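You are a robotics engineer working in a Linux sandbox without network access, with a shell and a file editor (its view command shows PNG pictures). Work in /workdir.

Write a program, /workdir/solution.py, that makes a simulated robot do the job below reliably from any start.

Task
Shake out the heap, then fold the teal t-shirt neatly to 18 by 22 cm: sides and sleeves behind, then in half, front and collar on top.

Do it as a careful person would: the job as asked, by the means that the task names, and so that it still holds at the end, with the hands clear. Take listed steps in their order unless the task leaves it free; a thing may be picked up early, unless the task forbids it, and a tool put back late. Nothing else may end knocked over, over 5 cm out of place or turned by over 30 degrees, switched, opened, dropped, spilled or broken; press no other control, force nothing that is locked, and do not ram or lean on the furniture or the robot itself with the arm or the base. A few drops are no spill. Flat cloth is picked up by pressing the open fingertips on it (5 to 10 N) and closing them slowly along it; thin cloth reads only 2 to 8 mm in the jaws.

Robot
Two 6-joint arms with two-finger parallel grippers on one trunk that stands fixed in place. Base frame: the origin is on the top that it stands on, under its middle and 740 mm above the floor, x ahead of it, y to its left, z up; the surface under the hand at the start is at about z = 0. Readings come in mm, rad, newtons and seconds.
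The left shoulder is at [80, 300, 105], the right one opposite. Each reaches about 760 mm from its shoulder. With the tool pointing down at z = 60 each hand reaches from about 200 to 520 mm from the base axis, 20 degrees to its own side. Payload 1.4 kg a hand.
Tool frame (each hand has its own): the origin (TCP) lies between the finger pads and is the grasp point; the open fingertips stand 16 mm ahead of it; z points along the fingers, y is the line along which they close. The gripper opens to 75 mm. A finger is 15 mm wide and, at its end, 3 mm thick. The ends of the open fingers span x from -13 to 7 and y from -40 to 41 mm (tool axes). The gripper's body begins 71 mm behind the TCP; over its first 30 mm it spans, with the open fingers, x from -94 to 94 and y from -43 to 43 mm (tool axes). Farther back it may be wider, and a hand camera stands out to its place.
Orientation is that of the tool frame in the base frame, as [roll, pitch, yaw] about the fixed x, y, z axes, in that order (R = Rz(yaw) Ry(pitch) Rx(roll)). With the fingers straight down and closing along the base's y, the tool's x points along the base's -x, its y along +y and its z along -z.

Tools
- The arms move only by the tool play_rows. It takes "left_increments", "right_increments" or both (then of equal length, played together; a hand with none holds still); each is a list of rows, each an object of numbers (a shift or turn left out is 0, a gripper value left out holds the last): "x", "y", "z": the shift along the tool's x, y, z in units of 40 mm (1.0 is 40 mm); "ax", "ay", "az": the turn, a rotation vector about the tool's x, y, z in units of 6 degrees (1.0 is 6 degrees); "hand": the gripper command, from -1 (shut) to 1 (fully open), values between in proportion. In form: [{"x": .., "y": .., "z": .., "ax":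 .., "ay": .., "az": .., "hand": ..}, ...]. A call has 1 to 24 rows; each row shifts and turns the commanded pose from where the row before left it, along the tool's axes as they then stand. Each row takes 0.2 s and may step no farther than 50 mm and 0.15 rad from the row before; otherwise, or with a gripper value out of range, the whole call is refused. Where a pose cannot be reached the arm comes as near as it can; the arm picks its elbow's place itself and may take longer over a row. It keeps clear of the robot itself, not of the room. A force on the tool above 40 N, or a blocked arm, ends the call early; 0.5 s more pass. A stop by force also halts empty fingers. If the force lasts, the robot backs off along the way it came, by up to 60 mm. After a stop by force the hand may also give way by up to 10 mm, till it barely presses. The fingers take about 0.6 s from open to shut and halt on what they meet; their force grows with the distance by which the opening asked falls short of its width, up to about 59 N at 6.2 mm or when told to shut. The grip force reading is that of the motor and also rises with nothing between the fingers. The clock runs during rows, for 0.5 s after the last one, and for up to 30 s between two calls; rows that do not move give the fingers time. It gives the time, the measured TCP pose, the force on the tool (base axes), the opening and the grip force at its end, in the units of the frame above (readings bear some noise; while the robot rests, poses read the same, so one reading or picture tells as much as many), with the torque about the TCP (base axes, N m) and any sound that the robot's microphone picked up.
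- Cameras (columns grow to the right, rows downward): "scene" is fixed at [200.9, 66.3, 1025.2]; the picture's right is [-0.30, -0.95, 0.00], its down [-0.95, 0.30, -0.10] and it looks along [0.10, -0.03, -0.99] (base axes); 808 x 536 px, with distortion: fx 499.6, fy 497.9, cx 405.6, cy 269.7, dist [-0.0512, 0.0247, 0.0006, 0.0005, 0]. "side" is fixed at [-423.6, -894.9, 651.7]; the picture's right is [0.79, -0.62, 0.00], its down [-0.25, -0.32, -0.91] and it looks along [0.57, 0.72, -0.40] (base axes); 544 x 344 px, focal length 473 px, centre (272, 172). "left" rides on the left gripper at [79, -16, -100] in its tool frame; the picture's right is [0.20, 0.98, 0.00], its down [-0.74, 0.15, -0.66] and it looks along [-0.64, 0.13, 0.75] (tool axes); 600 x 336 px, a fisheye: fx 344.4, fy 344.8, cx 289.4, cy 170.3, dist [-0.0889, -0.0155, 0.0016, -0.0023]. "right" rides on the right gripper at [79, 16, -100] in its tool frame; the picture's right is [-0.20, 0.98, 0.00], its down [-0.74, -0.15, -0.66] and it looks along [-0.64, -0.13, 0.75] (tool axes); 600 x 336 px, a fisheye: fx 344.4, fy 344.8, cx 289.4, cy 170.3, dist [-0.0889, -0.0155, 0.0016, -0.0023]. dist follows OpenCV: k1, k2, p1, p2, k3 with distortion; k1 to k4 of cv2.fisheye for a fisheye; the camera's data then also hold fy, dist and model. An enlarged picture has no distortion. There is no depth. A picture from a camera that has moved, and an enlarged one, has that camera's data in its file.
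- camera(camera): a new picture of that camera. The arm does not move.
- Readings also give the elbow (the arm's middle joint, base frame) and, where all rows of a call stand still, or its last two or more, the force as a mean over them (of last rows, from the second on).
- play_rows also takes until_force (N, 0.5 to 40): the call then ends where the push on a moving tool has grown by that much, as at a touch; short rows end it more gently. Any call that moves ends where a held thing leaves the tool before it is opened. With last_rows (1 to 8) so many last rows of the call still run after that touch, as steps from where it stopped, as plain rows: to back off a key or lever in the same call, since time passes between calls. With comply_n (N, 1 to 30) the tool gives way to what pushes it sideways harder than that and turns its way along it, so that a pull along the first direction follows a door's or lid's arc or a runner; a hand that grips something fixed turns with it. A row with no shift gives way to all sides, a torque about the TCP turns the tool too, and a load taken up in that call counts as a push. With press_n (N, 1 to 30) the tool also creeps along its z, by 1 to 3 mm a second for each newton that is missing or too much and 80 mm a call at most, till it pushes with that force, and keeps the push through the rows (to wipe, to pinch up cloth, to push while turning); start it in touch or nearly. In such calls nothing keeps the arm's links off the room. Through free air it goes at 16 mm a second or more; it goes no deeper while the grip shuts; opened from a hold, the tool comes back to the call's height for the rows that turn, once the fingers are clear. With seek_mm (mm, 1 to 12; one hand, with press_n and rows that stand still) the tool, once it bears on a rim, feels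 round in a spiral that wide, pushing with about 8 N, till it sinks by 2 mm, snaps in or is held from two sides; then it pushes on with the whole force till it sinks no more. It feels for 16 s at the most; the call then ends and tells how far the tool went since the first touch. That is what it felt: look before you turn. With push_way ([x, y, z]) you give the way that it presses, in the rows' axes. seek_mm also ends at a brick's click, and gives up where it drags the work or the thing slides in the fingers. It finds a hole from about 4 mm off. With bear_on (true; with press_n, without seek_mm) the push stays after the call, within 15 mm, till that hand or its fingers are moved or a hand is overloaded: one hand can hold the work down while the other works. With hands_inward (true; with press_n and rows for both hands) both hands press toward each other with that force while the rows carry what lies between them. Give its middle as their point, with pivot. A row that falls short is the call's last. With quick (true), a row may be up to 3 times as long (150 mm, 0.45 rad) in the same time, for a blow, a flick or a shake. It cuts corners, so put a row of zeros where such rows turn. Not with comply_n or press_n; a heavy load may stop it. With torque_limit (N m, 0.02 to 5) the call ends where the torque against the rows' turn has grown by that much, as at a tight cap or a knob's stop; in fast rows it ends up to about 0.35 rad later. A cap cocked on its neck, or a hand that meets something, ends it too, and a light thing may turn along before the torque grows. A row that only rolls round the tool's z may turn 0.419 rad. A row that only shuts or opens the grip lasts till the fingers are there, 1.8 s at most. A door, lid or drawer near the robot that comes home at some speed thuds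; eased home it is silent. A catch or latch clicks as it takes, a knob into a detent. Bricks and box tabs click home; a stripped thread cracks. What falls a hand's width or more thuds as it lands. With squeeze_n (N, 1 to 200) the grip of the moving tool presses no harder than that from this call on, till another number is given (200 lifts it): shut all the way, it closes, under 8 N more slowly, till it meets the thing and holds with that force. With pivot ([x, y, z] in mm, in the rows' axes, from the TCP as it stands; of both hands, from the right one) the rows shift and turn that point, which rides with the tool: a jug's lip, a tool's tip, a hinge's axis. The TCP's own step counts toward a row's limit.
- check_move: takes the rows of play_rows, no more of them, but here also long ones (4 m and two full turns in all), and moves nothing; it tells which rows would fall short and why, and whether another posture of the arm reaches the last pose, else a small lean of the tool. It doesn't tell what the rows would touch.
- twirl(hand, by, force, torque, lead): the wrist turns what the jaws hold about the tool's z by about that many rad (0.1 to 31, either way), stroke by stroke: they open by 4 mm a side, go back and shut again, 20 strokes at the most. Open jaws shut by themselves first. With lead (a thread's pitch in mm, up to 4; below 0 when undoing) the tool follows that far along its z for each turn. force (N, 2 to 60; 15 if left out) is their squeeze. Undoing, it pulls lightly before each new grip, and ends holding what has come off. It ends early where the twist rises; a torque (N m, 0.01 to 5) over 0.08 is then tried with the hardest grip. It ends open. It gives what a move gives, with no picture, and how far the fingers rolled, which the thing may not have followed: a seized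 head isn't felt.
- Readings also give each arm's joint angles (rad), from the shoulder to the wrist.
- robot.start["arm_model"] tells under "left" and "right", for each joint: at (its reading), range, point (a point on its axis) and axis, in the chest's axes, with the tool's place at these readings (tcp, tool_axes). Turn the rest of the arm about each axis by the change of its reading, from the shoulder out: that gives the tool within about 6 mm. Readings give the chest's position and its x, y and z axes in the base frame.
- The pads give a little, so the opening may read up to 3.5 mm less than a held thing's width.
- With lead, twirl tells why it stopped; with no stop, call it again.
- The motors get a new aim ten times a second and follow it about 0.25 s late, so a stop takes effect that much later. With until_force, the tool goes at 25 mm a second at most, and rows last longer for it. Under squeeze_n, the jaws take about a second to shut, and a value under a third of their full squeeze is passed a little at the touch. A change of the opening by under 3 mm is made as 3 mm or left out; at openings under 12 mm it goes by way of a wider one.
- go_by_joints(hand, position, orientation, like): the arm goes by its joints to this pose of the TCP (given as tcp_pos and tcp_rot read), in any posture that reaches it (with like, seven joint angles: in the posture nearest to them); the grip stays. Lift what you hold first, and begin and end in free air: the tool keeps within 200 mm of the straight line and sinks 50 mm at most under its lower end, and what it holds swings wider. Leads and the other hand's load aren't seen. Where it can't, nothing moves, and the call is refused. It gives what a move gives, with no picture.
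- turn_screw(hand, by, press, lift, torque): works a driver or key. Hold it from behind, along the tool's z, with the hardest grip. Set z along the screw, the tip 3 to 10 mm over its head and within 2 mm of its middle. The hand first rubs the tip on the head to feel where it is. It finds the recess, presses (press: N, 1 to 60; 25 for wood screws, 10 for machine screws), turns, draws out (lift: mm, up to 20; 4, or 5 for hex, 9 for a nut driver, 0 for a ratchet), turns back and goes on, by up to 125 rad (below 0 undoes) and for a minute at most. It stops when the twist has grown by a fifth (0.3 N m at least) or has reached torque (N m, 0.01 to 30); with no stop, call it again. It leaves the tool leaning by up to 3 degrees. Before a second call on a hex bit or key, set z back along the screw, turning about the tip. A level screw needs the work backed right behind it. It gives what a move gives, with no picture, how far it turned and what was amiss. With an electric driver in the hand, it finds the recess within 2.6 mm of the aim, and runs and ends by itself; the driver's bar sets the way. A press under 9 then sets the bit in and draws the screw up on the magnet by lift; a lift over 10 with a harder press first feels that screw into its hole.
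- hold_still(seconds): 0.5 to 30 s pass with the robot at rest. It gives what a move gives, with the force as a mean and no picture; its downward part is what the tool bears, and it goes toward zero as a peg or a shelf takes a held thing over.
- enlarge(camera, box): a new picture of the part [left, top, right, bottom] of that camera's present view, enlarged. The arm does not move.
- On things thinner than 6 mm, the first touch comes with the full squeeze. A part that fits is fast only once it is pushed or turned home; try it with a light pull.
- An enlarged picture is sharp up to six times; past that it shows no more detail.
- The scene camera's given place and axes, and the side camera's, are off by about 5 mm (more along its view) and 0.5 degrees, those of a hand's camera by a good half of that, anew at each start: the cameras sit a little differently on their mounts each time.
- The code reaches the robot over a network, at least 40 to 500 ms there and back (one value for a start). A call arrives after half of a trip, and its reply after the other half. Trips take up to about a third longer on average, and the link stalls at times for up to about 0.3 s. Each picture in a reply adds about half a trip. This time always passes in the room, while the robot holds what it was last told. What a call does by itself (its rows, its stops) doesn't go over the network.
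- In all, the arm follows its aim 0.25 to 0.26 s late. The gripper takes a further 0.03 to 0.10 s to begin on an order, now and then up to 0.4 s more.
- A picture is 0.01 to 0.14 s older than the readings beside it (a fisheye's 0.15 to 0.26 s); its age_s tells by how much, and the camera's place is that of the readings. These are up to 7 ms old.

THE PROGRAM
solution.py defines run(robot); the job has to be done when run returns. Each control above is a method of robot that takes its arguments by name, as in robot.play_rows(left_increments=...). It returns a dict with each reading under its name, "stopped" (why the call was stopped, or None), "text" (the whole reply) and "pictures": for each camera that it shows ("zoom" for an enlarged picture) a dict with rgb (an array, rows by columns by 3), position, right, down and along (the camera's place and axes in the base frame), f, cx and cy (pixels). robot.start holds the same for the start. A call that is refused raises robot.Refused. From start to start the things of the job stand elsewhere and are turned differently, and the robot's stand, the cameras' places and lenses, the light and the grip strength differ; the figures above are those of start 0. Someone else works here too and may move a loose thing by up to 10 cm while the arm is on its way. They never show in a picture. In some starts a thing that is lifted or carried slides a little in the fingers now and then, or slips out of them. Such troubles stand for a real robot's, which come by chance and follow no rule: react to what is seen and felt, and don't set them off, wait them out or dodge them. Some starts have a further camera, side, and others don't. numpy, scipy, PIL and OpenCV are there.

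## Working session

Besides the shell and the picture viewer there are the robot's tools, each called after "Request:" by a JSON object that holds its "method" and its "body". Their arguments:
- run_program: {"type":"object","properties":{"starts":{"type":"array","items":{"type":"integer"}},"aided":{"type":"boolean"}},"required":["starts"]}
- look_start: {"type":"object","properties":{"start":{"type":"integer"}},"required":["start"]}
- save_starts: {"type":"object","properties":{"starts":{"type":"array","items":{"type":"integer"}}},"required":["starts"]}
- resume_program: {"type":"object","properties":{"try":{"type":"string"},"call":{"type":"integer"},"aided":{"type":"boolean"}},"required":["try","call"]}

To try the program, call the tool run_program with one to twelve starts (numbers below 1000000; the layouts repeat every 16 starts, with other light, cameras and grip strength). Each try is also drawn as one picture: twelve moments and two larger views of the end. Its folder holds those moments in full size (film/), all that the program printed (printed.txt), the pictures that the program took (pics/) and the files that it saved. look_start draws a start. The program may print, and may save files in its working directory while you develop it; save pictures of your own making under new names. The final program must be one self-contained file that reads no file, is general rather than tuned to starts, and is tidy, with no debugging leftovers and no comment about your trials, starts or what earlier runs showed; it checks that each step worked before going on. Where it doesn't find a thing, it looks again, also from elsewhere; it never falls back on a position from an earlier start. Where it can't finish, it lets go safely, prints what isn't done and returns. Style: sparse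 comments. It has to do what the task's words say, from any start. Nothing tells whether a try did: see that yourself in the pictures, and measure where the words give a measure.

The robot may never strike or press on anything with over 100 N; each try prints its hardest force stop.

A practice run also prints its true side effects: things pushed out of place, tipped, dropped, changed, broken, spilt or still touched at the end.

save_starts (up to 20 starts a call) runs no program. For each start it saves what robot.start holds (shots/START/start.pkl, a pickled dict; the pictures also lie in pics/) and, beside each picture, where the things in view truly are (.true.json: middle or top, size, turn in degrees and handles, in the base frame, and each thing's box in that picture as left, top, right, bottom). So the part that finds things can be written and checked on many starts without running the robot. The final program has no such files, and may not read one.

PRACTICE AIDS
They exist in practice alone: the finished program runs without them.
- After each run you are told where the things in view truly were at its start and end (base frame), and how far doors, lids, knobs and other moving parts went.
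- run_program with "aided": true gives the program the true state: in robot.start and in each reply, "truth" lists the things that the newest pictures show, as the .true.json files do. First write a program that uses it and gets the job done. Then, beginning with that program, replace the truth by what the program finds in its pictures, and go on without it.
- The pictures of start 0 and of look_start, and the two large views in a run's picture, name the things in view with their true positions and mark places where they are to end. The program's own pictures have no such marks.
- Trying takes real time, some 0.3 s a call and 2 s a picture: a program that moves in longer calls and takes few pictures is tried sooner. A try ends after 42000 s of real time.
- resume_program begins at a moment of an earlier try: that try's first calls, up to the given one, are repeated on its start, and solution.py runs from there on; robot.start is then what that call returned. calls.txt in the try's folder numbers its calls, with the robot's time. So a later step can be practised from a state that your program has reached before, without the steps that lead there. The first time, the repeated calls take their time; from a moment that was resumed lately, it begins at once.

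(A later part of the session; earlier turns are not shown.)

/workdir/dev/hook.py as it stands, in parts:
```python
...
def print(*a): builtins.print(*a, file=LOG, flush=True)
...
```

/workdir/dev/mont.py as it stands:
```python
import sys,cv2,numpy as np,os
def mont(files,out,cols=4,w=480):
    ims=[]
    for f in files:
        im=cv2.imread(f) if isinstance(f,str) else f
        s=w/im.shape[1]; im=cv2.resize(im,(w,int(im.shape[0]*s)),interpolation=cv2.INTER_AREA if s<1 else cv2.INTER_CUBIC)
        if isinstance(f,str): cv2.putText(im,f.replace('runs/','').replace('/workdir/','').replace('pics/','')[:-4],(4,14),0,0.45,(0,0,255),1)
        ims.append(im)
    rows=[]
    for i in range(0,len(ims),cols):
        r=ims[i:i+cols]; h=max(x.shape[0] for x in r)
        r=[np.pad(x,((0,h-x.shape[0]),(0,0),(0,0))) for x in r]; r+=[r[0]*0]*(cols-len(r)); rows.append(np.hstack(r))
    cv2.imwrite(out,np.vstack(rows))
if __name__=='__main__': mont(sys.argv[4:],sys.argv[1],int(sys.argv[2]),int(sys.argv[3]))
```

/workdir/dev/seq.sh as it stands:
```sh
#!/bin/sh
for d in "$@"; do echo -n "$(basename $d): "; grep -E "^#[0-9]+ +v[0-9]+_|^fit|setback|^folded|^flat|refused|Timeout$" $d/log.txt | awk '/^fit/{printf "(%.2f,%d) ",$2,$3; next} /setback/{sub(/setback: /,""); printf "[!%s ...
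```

```bash
cd /workdir; sh dev/seq.sh runs/039_*; grep -H "^folded" runs/039_*/log.txt; grep -l Error runs/039_*/log.txt
```

```text
039_start138: 01th:25 (0.50,0) 02tt:49 03tt:59 04sd:79 (0.74,0) 05rp:81 06sd:85 (0.98,0) 07th:85 (0.98,0) 08ly:111 09ly:133 flat? 10fs:133 11fs:57 12fs:98 13fs:37 14fi:66 15ts:66 16fi:66 17c_:25 <175x211 0.95 6942> 
039_start139: 01th:26 (0.51,0) 02tt:59 03tt:45 04sd:63 (0.72,0) 05rp:65 06sd:44 (0.76,0) 07tt:43 08tt:52 09sd:76 (0.73,0) 10rp:81 11sd:93 (0.98,0) 12th:101 (1.00,0) 13ly:115 14ly:131 flat? 15fs:131 16fs:67 17fs:101 18fs:27 19fi:62 20ts:62 [!the left hand caught no cloth] 21ts:63 [!a move ended early: stopped in row 7 (left] 22th:64 (0.56,0) TIMEOUT
039_start140: 01th:27 (0.51,0) 02tt:49 03tt:50 04sd:95 (0.75,0) 05rp:91 06sd:96 (0.94,0) 07th:99 (0.94,0) 08ly:104 09ly:132 flat? 10fs:132 11fs:61 12fs:99 13fs:38 14fi:69 15ts:69 16fi:72 17c_:30 <195x210 0.92 5985> 
039_start141: 01th:27 (0.51,0) 02tt:48 03tt:54 04sd:79 (0.70,0) 05rp:70 06sd:113 (0.68,0) 07tt:55 08tt:54 09sd:96 (0.77,0) 10rp:97 11sd:95 (0.86,0) 12tt:49 13tt:51 14sd:70 (0.68,0) 15rp:73 16sd:119 (0.71,0) 17tt:65 18tt:56 19sd:84 (0.76,0) 20rp:82 TIMEOUT
039_start142: 01th:27 (0.54,0) 02tt:57 03tt:59 04sd:75 (0.72,0) 05rp:80 06sd:83 (0.95,0) 07th:89 (0.95,0) 08ly:114 09ly:137 flat? 10fs:137 11fs:60 12fs:100 13fs:35 14fi:68 15ts:68 16fi:68 17c_:28 <169x214 0.97 6283> 
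039_start143: 01th:28 (0.52,0) 02tt:58 03tt:58 04sd:85 (0.72,0) 05rp:86 06sd:91 (0.99,0) 07th:97 (0.99,0) 08ly:105 09ly:134 flat? 10fs:134 11fs:63 12fs:102 13fs:41 14fi:74 15ts:74 16fi:77 xx17c_:30 <185x215 0.97 6325> 
039_start144: 01th:25 (0.51,0) 02tt:55 03tt:48 04sd:77 (0.75,0) 05rp:79 06sd:91 (0.99,0) 07th:99 (0.99,0) 08ly:117 09ly:137 flat? 10fs:137 11fs:63 12fs:100 13fs:33 14fi:66 15ts:66 16fi:64 17c_:28 <168x216 0.96 5628> 
039_start147: 01th:25 (0.50,0) 02tt:43 03tt:56 04sd:81 (0.74,0) 05rp:81 06sd:90 (0.99,0) 07th:93 (0.96,0) 08ly:111 09ly:135 flat? 10fs:135 11fs:62 12fs:102 13fs:35 14fi:67 15ts:67 16fi:66 17c_:24 <167x206 0.98 7160> 
039_start149: 01th:25 (0.52,0) 02tt:45 03tt:51 04sd:71 (0.74,0) 05rp:78 06sd:85 (0.97,0) 07th:94 (0.98,0) 08ly:115 09ly:133 flat? 10fs:133 11fs:60 12fs:98 [!the left side is not folded straight] 13th:98 (0.73,0) 14tt:50 15tt:66 16sd:76 (0.74,0) 17rp:79 18sd:85 (0.98,0) 19th:91 (0.98,0) 20ly:118 21ly:135 flat? 22fs:136 23fs:66 24fs:104 25fs:37 26fi:69 27ts:69 28fi:66 29c_:31 <180x214 0.98 5794> 
039_start178: 01th:26 (0.58,0) 02tt:44 03tt:54 04sd:72 (0.76,0) 05rp:2 06rp:0 
039_start194: 01th:25 (0.56,0) 02tt:39 03tt:55 04sd:78 (0.74,0) 05rp:46 06sd:85 (0.98,0) 07th:54 (0.92,0) 08ly:91 09ly:109 flat? 10fs:109 11fs:41 12fs:74 [!the left side is not folded straight] 13th:74 (0.73,0) 14tt:38 15tt:45 16sd:17 (0.54,0) 17tt:40 18tt:53 19sd:62 (0.60,0) 20rp:32 21sd:21 (0.58,0) 22tt:47 23tt:56 24sd:67 (0.77,0) 25rp:6 TIMEOUT
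039_start210: 01th:25 (0.56,0) 02tt:35 03tt:52 04sd:77 (0.75,0) 05rp:51 06sd:85 (0.99,0) 07th:60 (0.88,0) 08ly:89 09ly:107 flat? 10fs:107 11fs:47 12fs:79 13fs:26 14fi:55 15ts:55 [!a move fell short] 16ts:55 [!a move fell short] [!a move fell short] [!a move fell short] [!a move fell short] [!a move fell short] [!a move fell short] [!a move fell short] [!a move fell short] 
runs/039_start138/log.txt:folded 175.46621704101562 211.60537719726562 0.9506163468723422 6942 78.26237921249263
runs/039_start140/log.txt:folded 195.0 210.0 0.9200976800976801 5985 100.0
runs/039_start142/log.txt:folded 169.99993896484375 214.0965118408203 0.971250065402316 6283 77.52418977325722
runs/039_start143/log.txt:folded 185.3670654296875 215.02146911621094 0.967913543486758 6325 104.38869670610895
runs/039_start144/log.txt:folded 168.86785888671875 216.6302947998047 0.9597917469577428 5628 73.68174807915459
runs/039_start147/log.txt:folded 167.49114990234375 206.30636596679688 0.975271217824929 7160 91.0
runs/039_start149/log.txt:folded 180.7664031982422 214.70022583007812 0.9753781725937947 5794 76.0
runs/039_start178/log.txt
```

```bash
cd /workdir; python3 dev/top.py dev/m.png 4 $(for s in 138 140 142 143 144 147 149; do ls runs/039_start$s/v*check_packet.pkl | tail -1; done) runs/039_start140/v15*.pkl && python3 -c "
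import cv2; im=cv2.imread('/workdir/dev/m.png'); cv2.imwrite('/workdir/dev/m.png',cv2.resize(im,None,fx=.8,fy=.8,interpolation=cv2.INTER_AREA))"; echo; tail -32 runs/039_start178/log.txt | cut -c1-220; echo; grep -A28 "v15_take_strip" runs/039_start210/log.txt | cut -c1-330
```

```text
#25 [51.6|1812] spread l [352 234  74] e[ 2  0 -1] F[4 0 1] o2.9 f59 t-0 | r [ 351 -234   74] e[ 1  0 -1] F[3 1 0] o1.7 f59 t1
fit 0.7568947 0
#26 [53.5|1891] regrip r [ 400 -299  172] e[0 1 2] F[-2  0 -3] o60.2 f0 t-0
#27    v05_regrip area 2314 print 0 open 0.11 top 93.0 [[371, 108, -391], [400, 238, -242], [339, 239, 82], [429, 255, -371], [364, 252, -115]]
#28 [54.7|1943] regrip r [ 400 -300  172] e[0 0 2] F[-1  0  0] o60.2 f0 t-0
#29    v06_regrip area 0 print 0 open 0.1 top 93.0 [[362, 144, -399], [359, 272, -232], [339, 239, 82], [435, 271, -368], [366, 282, -118]]
Traceback (most recent call last):
  File "solution.py", line 1187, in run
    try: experiment(Spy(robot))
         ~~~~~~~~~~^^^^^^^^^^^^
  File "solution.py", line 1191, in experiment
    full_run(robot)
    ~~~~~~~~^^^^^^^
  File "solution.py", line 1080, in run
    stage()
    ~~~~~^^
  File "solution.py", line 797, in shake_out
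    self.spread()
    ~~~~~~~~~~~^^
  File "solution.py", line 902, in spread
    self.regrip(view, hands)
    ~~~~~~~~~~~^^^^^^^^^^^^^
  File "solution.py", line 916, in regrip
    target = min(view.hanging_corners(*hands), key=lambda corner: np.linalg.norm(corner[0] - place))
                 ~~~~~~~~~~~~~~~~~~~~^^^^^^^^
  File "solution.py", line 463, in hanging_corners
    return self.corners(merit - 300 * (depth < 0.55 * depth.max()), 10)
                                                      ~~~~~~~~~^^
ValueError: zero-size array to reduction operation maximum which has no identity


#78    v15_take_strip area 55646 print 0 open 0.41 top 57.0 [[77, -64, 19], [76, 45, 16], [399, 107, 13], [362, -57, 42], [423, 11, -83]]
frame [ 76.02 -33.14] [1.  0.1] 428.0
   side left [ 78.  79.  79.  78.  79.  79.  79.  79.  79.  79.  82.  87.  94. 105.]
   side right [ 79.  79.  79.  79.  77.  77.  79.  80.  80.  80.  79.  84. 100. 101.]
    pinch left [294.59  43.85] closing 51 fingers [ 0.28 -0.23 -0.93]
    pinch right [305.43 -67.62] closing 141 fingers [ 0.23  0.28 -0.93]
    ? arms apart (-15, 'row', 5, 'balls', 5, 5)
   ! ['right hand out of reach, approached as far as the arm can: row 6 (row 6: the arm would meet the other arm; short by 10.0 mm and 0.035 rad)']
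#80 [131.6|3825] grasp l [295  48  61] e[1 4 1] F[-2  1 -1] o35.8 f0 t-0 | r [302 -80  61] e[0 0 0] F[-1  0  1] o35.6 f0 t0
    ? arms apart (-17, 'row', 0, 'balls', 5, 5)
   ! ['right hand out of reach, approached as far as the arm can: row 1 (row 1: the arm would meet the other arm; short by 32.0 mm and 0.035 rad)']
#82 [132.7|3833] grasp l [297  42  28] e[5 1 6] F[ 1 -1  1] o35.8 f0 t-0 | r [305 -74  59] e[0 0 0] F[-1 -2  1] o35.6 f0 t-0
setback: a move fell short
    ? arms apart (-11, 'row', 2, 'balls', 5, 5)
#83 [135.3|3871] let_go l [289 411 165] e[-1  1  0] F[-2 -1 -3] o74.8 f0 t1 | r [ 293 -404  161] e[ 3  6 -4] F[-3  1 -2] o75.0 f0 t-0
#86    v16_take_strip area 55596 print 0 open 0.41 top 57.0 [[77, -64, 19], [76, 44, 17], [399, 107, 13], [362, -57, 42], [423, 11, -83]]
frame [ 76.03 -33.48] [1.  0.1] 428.0
   side left [ 79.  79.  79.  79.  79.  79.  79.  79.  79.  79.  81.  86.  94. 104.]
   side right [ 79.  79.  79.  79.  77.  77.  79.  80.  81.  81.  79.  85. 100. 102.]
    pinch left [294.45  43.93] closing 51 fingers [ 0.28 -0.23 -0.93]
    pinch right [305.53 -67.63] closing 141 fingers [ 0.23  0.28 -0.93]
    ? arms apart (-15, 'row', 5, 'balls', 5, 5)
#88 [139.3|3881] grasp l [291  49  60] e[-4  5  0] F[0 0 0] o35.8 f0 t0 | r [305 -74  59] e[-1 -7 -1] F[-2 -2  0] o36.0 f0 t0
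    ? arms apart (-20, 'row', 0, 'balls', 5, 5)
   ! ['right hand out of reach, approached as far as the arm can: row 1 (row 1: the arm would meet the other arm; short by 32.0 mm and 0.0 rad)']
#90 [140.3|3890] grasp l [294  43  27] e[-1  0  5] F[0 0 0] o35.8 f0 t-0 | r [308 -70  57] e[0 0 0] F[-1  0  0] o36.0 f0 t-0
setback: a move fell short
    ? arms apart (-11, 'row', 2, 'balls', 5, 5)
   ! ['left hand out of reach, approached as far as the arm can: row 3 (row 3: the arm would meet the other arm; short by 23.0 mm and 0.0 rad)']
```

View /workdir/dev/m.png

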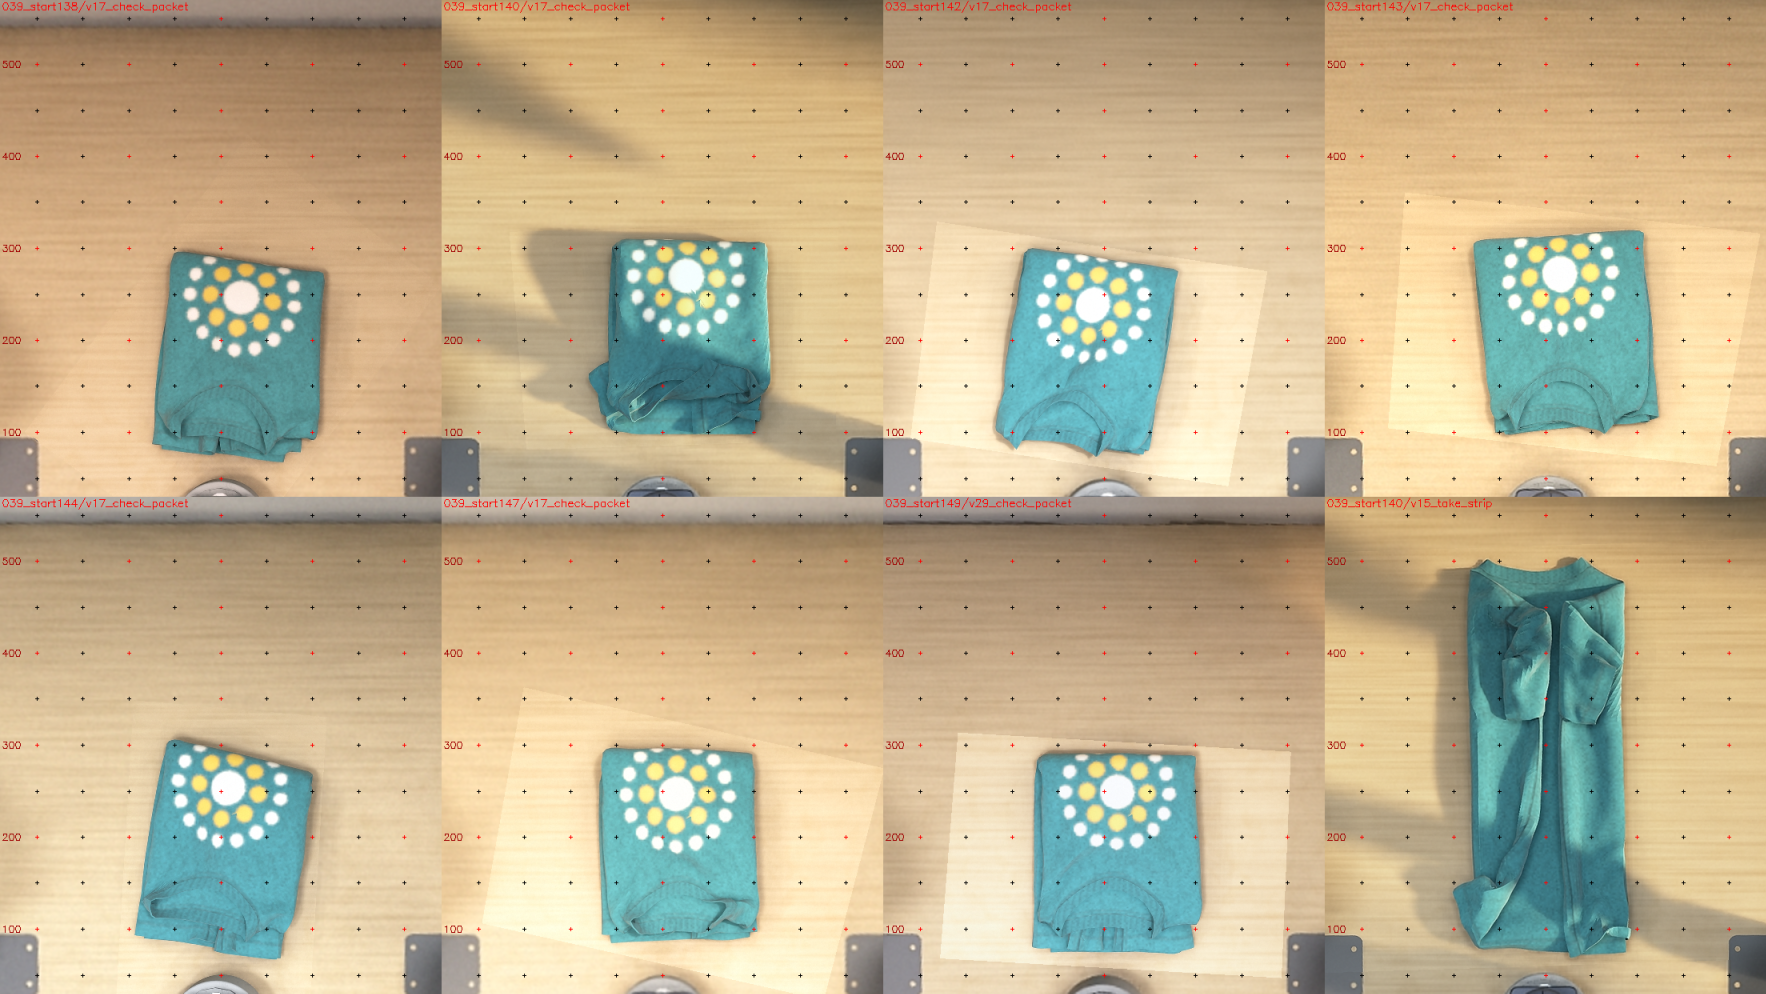

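```bash
cd /workdir; python3 dev/mont.py dev/m.png 6 320 runs/039_start141/v0[4-6]*.jpg runs/039_start141/v09*.jpg runs/039_start141/v1[01]*.jpg runs/039_start141/v1[4-6]*.jpg runs/039_start139/v0[4-6]*.jpg runs/039_start178/v04*.jpg runs/039_start194/v0[4-9]*.jpg runs/039_start194/v12*.jpg  runs/039_start210/v0[4-7]*.jpg runs/039_start210/v1[25]*.jpg runs/039_start149/v1[02]*.jpg runs/039_start139/v2[01]*.jpg; grep -A42 "v20_take_strip" runs/039_start139/log.txt | cut -c1-220
```

```text
#106    v20_take_strip area 62904 print 0 open 0.44 top 53.0 [[66, -41, 15], [63, 34, 16], [399, 18, 19], [336, -43, 28], [478, -11, 2]]
frame [60.17 23.96] [ 1.   -0.08] 431.3081573995376
   side left [68. 70. 71. 73. 75. 77. 77. 77. 76. 75. 76. 77. 78. 78. 77. 77. 76.]
   side right [69. 70. 71. 73. 73. 71. 73. 76. 77. 77. 77. 77. 78. 78. 77. 74. 71.]
    pinch left [474.22  55.31] closing 41 fingers [ 0.34 -0.4  -0.85]
    pinch right [463.83 -74.27] closing 131 fingers [ 0.4   0.34 -0.85]
#108 [237.6|5517] grasp l [473  60  64] e[-1  4  4] F[-4  1  0] o36.2 f0 t0 | r [461 -80  61] e[-2 -6  1] F[-1 -1 -1] o35.7 f0 t-0
#110 [239.5|5529] grasp l [482  48  19] e[ 9 -5 26] F[1 0 8] o36.5 f0 t1 | r [468 -71   4] e[ 6  0 11] F[-2 -2  2] o35.7 f0 t-1
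#111 [241.1|5550] grasp l [481  42  20] e[  8 -10  27] F[-1  2  8] o0.0 f40 t0 | r [472 -67   3] e[10  4 18] F[0 0 3] o2.3 f57 t-1
#112 [242.9|5573] grasp l [470  49  18] e[ 1 -1 25] F[-3  1 11] o35.7 f0 t-3 | r [465 -70  13] e[ 3  0 10] F[0 0 3] o2.3 f57 t-0
#113 [244.5|5595] grasp l [479  49  17] e[ 9 -1 24] F[0 2 8] o0.0 f43 t-2
#114 [246.3|5619] grasp l [470  47  17] e[ 4  0 24] F[-1  2 10] o35.7 f0 t-1 | r [463 -71  11] e[ 1 -1  8] F[1 1 2] o2.3 f57 t-0
#115 [247.7|5639] grasp l [477  48  17] e[11  1 24] F[0 1 9] o0.0 f44 t0
#116 [248.9|5655] grasp l [466  54  25] e[ 0  7 -8] F[-2  0 -1] o0.0 f44 t-1 | r [458 -74  30] e[ -3  -3 -13] F[ 1  1 -3] o2.3 f57 t0
setback: the left hand caught no cloth
#117 [251.9|5680] let_go l [290 410 166] e[0 0 1] F[-2  0 -1] o75.1 f0 t-0 | r [ 290 -408  165] e[0 2 0] F[1 0 0] o74.8 f0 t0
#118    v21_take_strip area 63168 print 0 open 0.44 top 52.0 [[78, -39, 15], [74, 34, 17], [410, 8, 20], [344, -53, 25], [487, -28, 2]]
frame [71.24 29.01] [ 0.99 -0.12] 433.83233534735496
   side left [66. 68. 70. 72. 75. 77. 79. 79. 79. 79. 79. 78. 78. 77. 74. 74. 71.]
   side right [73. 72. 72. 72. 72. 71. 72. 75. 77. 77. 77. 78. 79. 80. 80. 78. 70.]
    pinch left [487.37  38.82] closing 38 fingers [ 0.38 -0.45 -0.81]
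    pinch right [455.32 -88.31] closing 128 fingers [ 0.42  0.33 -0.85]
#120 [254.9|5688] grasp l [482  42  62] e[-5  4  2] F[-3  2 -1] o36.0 f0 t2 | r [451 -91  62] e[-4 -3  2] F[-3 -2  0] o35.7 f0 t-0
#122 [256.8|5700] grasp l [493  34  21] e[ 6 -5 28] F[-2  3  9] o35.7 f0 t2 | r [458 -87   4] e[ 2  1 11] F[ 0 -1  1] o35.7 f0 t-0
#123 [258.1|5724] grasp l [495  26  23] e[  8 -12  30] F[0 1 6] o1.7 f57 t2 | r [463 -84   3] e[ 8  4 18] F[0 0 3] o2.9 f56 t-0
   ! ['the left forearm leant on something, up to 11 N', 'stopped in row 7 (left hand): the arm was blocked; the commanded pose is now the measured one']
#124 [260.6|5766] fold_in_half l [487  30  70] e[0 0 0] F[1 0 0] o1.7 f57 t0 | r [464 -83  82] e[0 0 0] F[0 0 0] o2.9 f56 t0
setback: a move ended early: stopped in row 7 (left hand): the arm was blocked; the commanded pose is now the measured one
   ! ['the left forearm leant on something, up to 4 N']
#125 [261.6|5781] give_up_hold l [486  29  62] e[ 0 -1  2] F[ 2 -2  1] o1.7 f57 t0 | r [464 -83  66] e[0 0 6] F[1 1 2] o2.9 f57 t0
#126 [264.8|5808] let_go l [292 410 164] e[ 2  0 -1] F[-2 -1 -1] o74.8 f0 t-0 | r [ 287 -408  164] e[-3  2 -1] F[-1  0  0] o74.8 f0 t0
#129    v22_take_hold area 64237 print 0 open 0.45 top 49.0 [[98, -28, 15], [101, 43, 16], [434, -8, 19], [368, -73, 24], [512, -47, 2]]
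fit 0.5614753 0
    pinch left [120.95  87.28] closing 32 fingers [ 0. -0. -1.]
#130 [269.8|5819] grasp l [117  88  83] e[-3  1 -2] F[ 0  3 -1] o49.6 f0 t0
#132 [271.8|5829] grasp l [122  83   3] e[-2 -5 10] F[ 1 -1  8] o49.6 f0 t-0
#133 [273.4|5847] grasp l [117  82   3] e[-7 -6 10] F[-1 -2  9] o0.0 f44 t-2
#134 [275.1|5866] grasp l [127  81   3] e[ 1 -3 10] F[ 0 -2 12] o49.6 f0 t-5
#135 [276.9|5885] grasp l [123  80   2] e[-3 -4  9] F[ 1 -1  7] o2.6 f58 t-6
#136 [281.4|5942] take_tail l [ 261 -200  536] e[ 1  0 -4] F[0 0 0] o2.6 f57 t0
Traceback (most recent call last):
  File "solution.py", line 1187, in run
    try: experiment(Spy(robot))
```

View /workdir/dev/m.png

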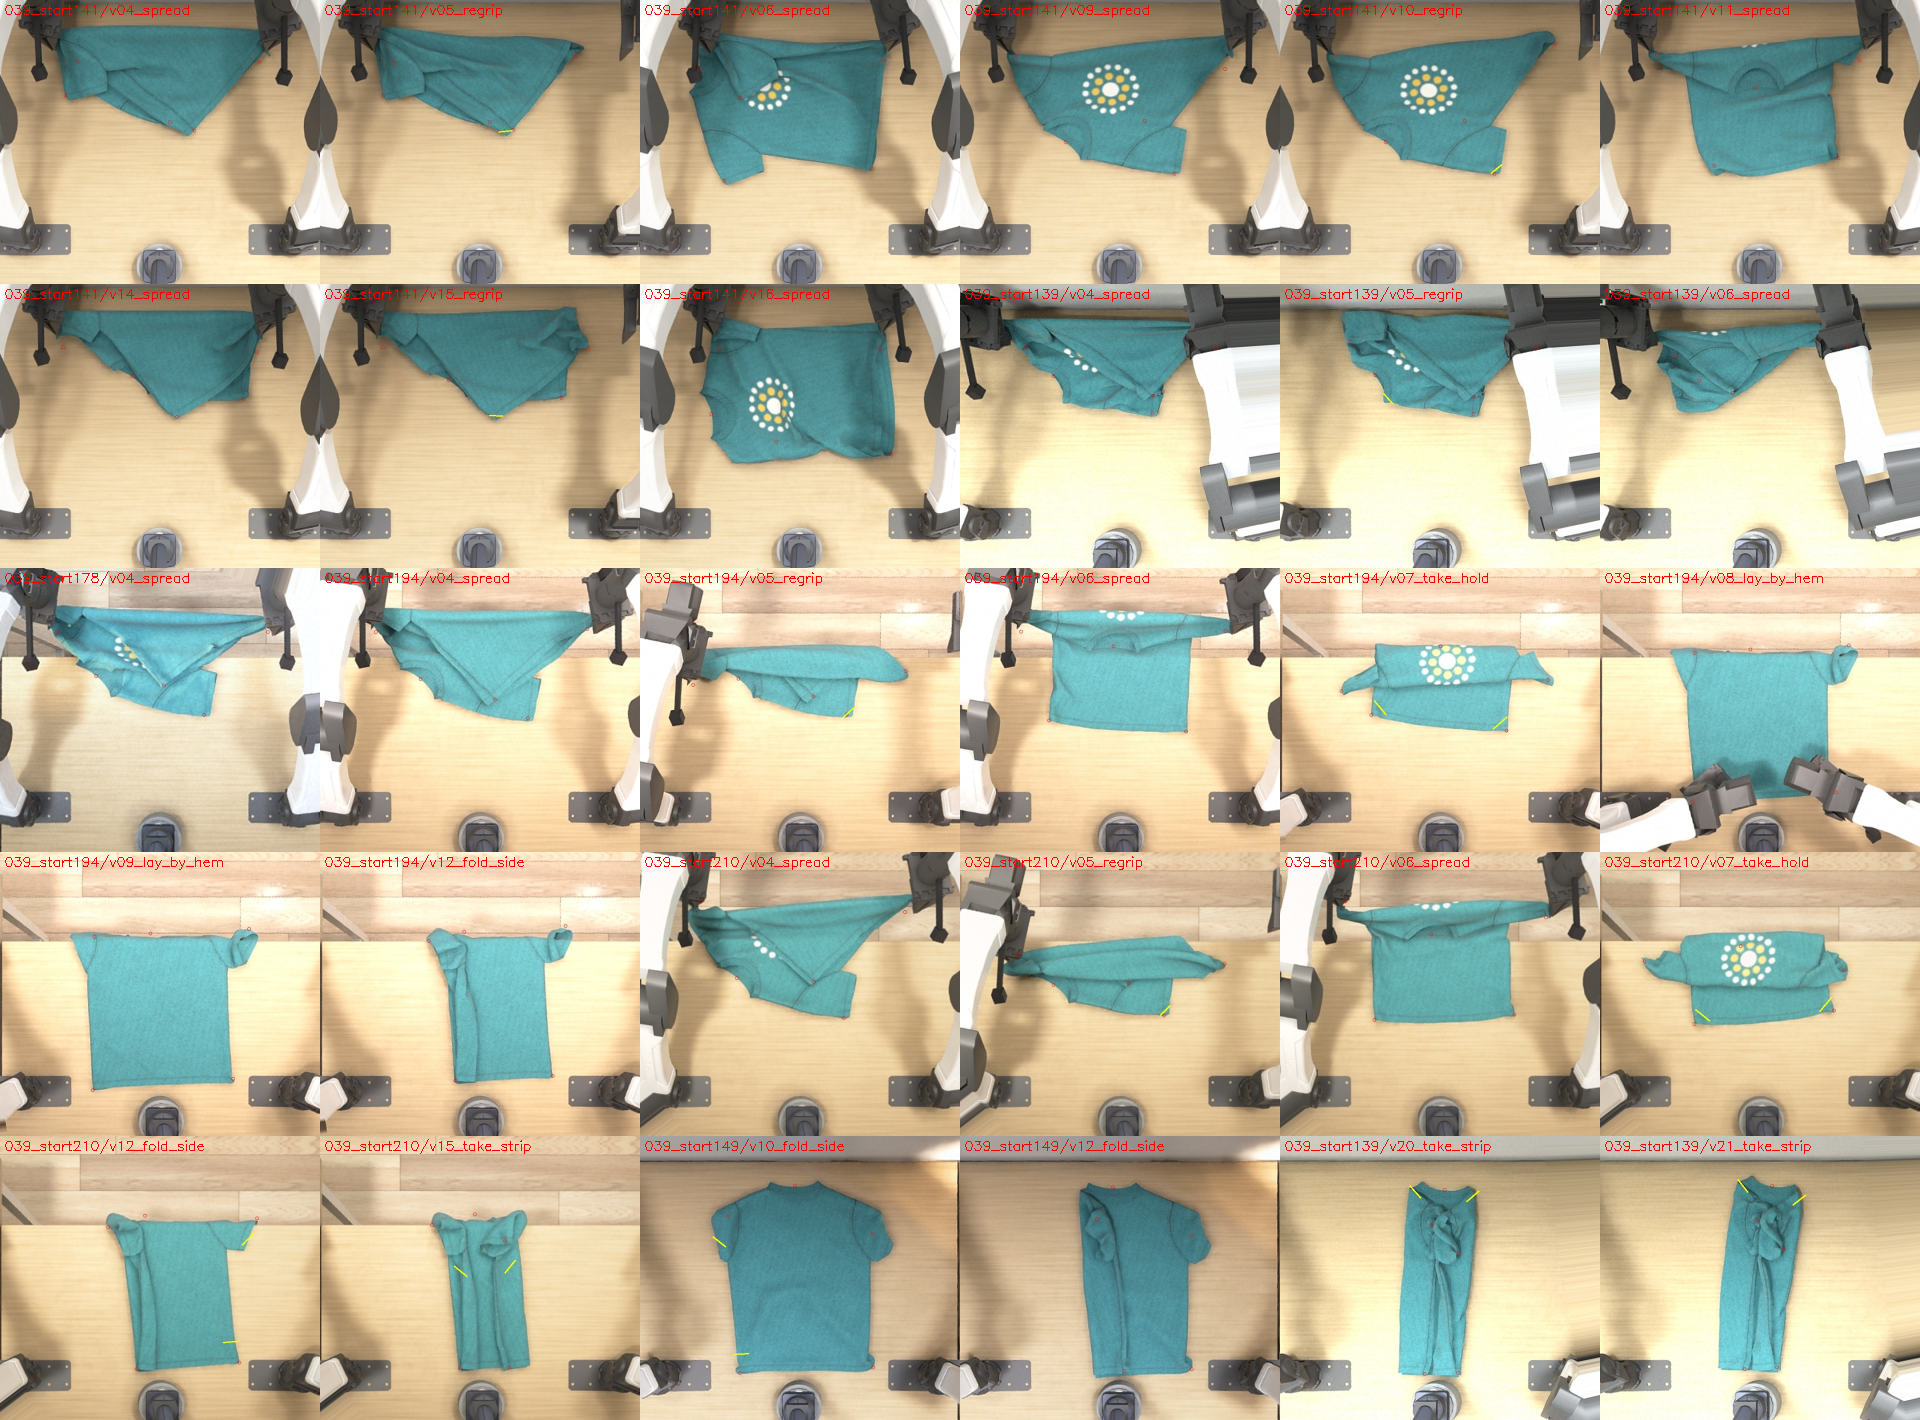

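```bash
cd /workdir; ls runs/039_start139/film; cat runs/039_start139/printed.txt | head -5; grep -h "leant\|blocked\|passed its limit\|left the tool\|out of reach" runs/03[029]_*/log.txt | cut -c1-150 | sed 's/[0-9.]\+/N/g' | sort | uniq -c; grep -l leant runs/*/log.txt; python3 dev/mont.py dev/m.png 2 800 $(ls runs/039_start139/film/* | tail -4); python3 - <<'EOF'
import re,glob
for d in sorted(glob.glob('/workdir/runs/03[029]_*')):
    L=open(d+'/log.txt').read().split('\n')
    for i,l in enumerate(L):
        if 'take_strip area' in l:
            g=[x for x in L[i:i+24] if ' grasp ' in x][1:3]
            print(d[-12:],[re.findall(r'([lr]) \[ *-?\d+ +-?\d+ +(-?\d+)\] e\[[^\]]*\] F\[[^\]]* (-?\d+)\] o([\d.]+)',x) for x in g])
EOF
```

```text
00_0s.png
01_21s.png
02_60s.png
03_80s.png
04_105s.png
05_130s.png
06_172s.png
07_190s.png
08_205s.png
09_230s.png
10_255s.png
11_282s.png
      8    ! ["left hand out of reach, approached as far as the arm can: row N (row N: the arm would meet the robot's body; short by N mm and N rad)"]
      1    ! ["right hand out of reach, approached as far as the arm can: row N (row N: the arm would meet the robot's body; short by N mm and N rad)"
      2    ! ["right hand out of reach, approached as far as the arm can: row N (row N: the arm would meet the robot's body; short by N mm and N rad)"]
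     19    ! ['left hand out of reach, approached as far as the arm can: row N (row N: the arm would meet the other arm; short by N mm and N rad)']
      3    ! ['right hand out of reach, approached as far as the arm can: row N (row N: the arm would meet the other arm; short by N mm and N rad)']
      2    ! ['stopped in row N (right hand): the force on the tool passed its limit at N N (the readings are from after the stop); the commanded pose is now
      2    ! ['stopped in row N (right hand): the held thing left the tool; the commanded pose is now the measured one']
      2    ! ['the left forearm leant on something, up to N N', 'stopped in row N (left hand): the arm was blocked; the commanded pose is now the measured on
      4    ! ['the left forearm leant on something, up to N N']
      2    ! ['the right forearm leant on something, up to N N']
      2 setback: a move ended early: stopped in row N (left hand): the arm was blocked; the commanded pose is now the measured one
      2 setback: a move ended early: stopped in row N (right hand): the force on the tool passed its limit at N N (the readings are from after the stop); the
      2 setback: a move ended early: stopped in row N (right hand): the held thing left the tool; the commanded pose is now the measured one
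      1 setback: the fold is out of reach
runs/029_start28/log.txt
runs/030_start27/log.txt
runs/039_start139/log.txt
runs/039_start194/log.txt
030_start114 [[('l', '16', '-1', '35.6'), ('r', '23', '3', '35.9')], [('l', '70', '-1', '35.6'), ('r', '64', '1', '35.9')]]
030_start114 [[('l', '13', '5', '35.6'), ('r', '20', '25', '35.6')], [('l', '13', '4', '1.9'), ('r', '21', '22', '0.0')]]
/030_start16 [[('l', '14', '7', '35.8'), ('r', '9', '4', '35.8')], [('l', '15', '4', '2.3'), ('r', '9', '3', '2.9')]]
/030_start17 [[('l', '13', '3', '35.5'), ('r', '9', '3', '36.0')], [('l', '13', '4', '2.5'), ('r', '8', '3', '2.8')]]
/030_start20 [[('l', '13', '5', '35.6'), ('r', '9', '4', '36.0')], [('l', '14', '5', '2.6'), ('r', '9', '4', '4.3')]]
/030_start23 [[('l', '11', '4', '36.0'), ('r', '10', '4', '35.6')], [('l', '11', '4', '2.2'), ('r', '10', '3', '2.7')]]
/030_start25 [[('l', '2', '2', '36.0'), ('r', '13', '3', '35.9')], [('l', '0', '3', '2.8'), ('r', '14', '4', '2.8')]]
/030_start27 [[('l', '22', '5', '36.1'), ('r', '4', '2', '36.1')], [('l', '22', '3', '2.3'), ('r', '3', '4', '2.3')]]
/030_start29 [[('l', '20', '8', '35.9'), ('r', '13', '5', '35.9')], [('l', '20', '6', '1.8'), ('r', '13', '3', '2.1')]]
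/030_start31 [[('l', '10', '2', '36.0'), ('r', '9', '2', '36.0')], [('l', '10', '2', '3.1'), ('r', '7', '2', '1.9')]]
032_start128 [[('l', '14', '5', '36.0'), ('r', '7', '4', '36.3')], [('l', '14', '5', '1.8'), ('r', '7', '5', '2.6')]]
032_start129 [[('l', '13', '4', '35.9'), ('r', '7', '4', '35.6')], [('l', '13', '2', '2.2'), ('r', '6', '4', '1.9')]]
032_start131 [[('l', '9', '5', '35.7'), ('r', '7', '4', '36.0')], [('l', '9', '4', '2.4'), ('r', '7', '4', '2.4')]]
032_start132 [[('l', '13', '4', '36.4'), ('r', '6', '2', '36.0')], [('l', '13', '4', '2.2'), ('r', '6', '4', '2.2')]]
032_start133 [[('l', '11', '5', '35.5'), ('r', '14', '5', '36.0')], [('l', '10', '4', '2.2'), ('r', '15', '5', '2.6')]]
032_start134 [[('l', '7', '4', '36.0'), ('r', '10', '4', '36.0')], [('l', '7', '3', '2.8'), ('r', '10', '3', '2.5')]]
032_start135 [[('l', '10', '4', '35.7'), ('r', '8', '3', '35.7')], [('l', '10', '4', '2.0'), ('r', '8', '4', '2.3')]]
032_start136 [[('l', '15', '6', '36.0'), ('r', '6', '1', '36.0')], [('l', '15', '5', '2.2'), ('r', '5', '5', '2.5')]]
032_start137 [[('l', '2', '1', '35.7'), ('r', '12', '6', '36.1')], [('l', '-2', '2', '0.0'), ('r', '12', '3', '2.3')]]
032_start137 [[('l', '2', '2', '36.1'), ('r', '11', '3', '36.1')], [('l', '0', '3', '2.7'), ('r', '12', '4', '3.0')]]
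039_start138 [[('l', '8', '4', '35.5'), ('r', '12', '4', '35.9')], [('l', '7', '4', '2.5'), ('r', '12', '4', '2.5')]]
039_start139 [[('l', '19', '8', '36.5'), ('r', '4', '2', '35.7')], [('l', '20', '8', '0.0'), ('r', '3', '3', '2.3')]]
039_start139 [[('l', '21', '9', '35.7'), ('r', '4', '1', '35.7')], [('l', '23', '6', '1.7'), ('r', '3', '3', '2.9')]]
039_start140 [[('l', '13', '5', '35.9'), ('r', '15', '6', '35.5')], [('l', '13', '4', '1.9'), ('r', '14', '4', '0.7')]]
039_start142 [[('l', '15', '5', '35.6'), ('r', '0', '2', '35.6')], [('l', '15', '4', '2.3'), ('r', '-1', '4', '2.5')]]
039_start143 [[('l', '10', '3', '36.0'), ('r', '8', '3', '36.0')], [('l', '9', '5', '2.2'), ('r', '7', '1', '0.0')]]
039_start144 [[('l', '14', '5', '35.7'), ('r', '8', '1', '36.0')], [('l', '13', '3', '1.6'), ('r', '8', '3', '2.9')]]
039_start147 [[('l', '10', '2', '35.9'), ('r', '9', '4', '35.7')], [('l', '10', '3', '2.8'), ('r', '9', '3', '1.9')]]
039_start149 [[('l', '11', '5', '35.9'), ('r', '16', '3', '35.9')], [('l', '10', '5', '2.0'), ('r', '16', '5', '2.3')]]
039_start210 [[('l', '28', '1', '35.8'), ('r', '59', '1', '35.6')], [('l', '60', '0', '35.8'), ('r', '59', '0', '36.0')]]
039_start210 [[('l', '27', '0', '35.8'), ('r', '57', '0', '36.0')]]
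```

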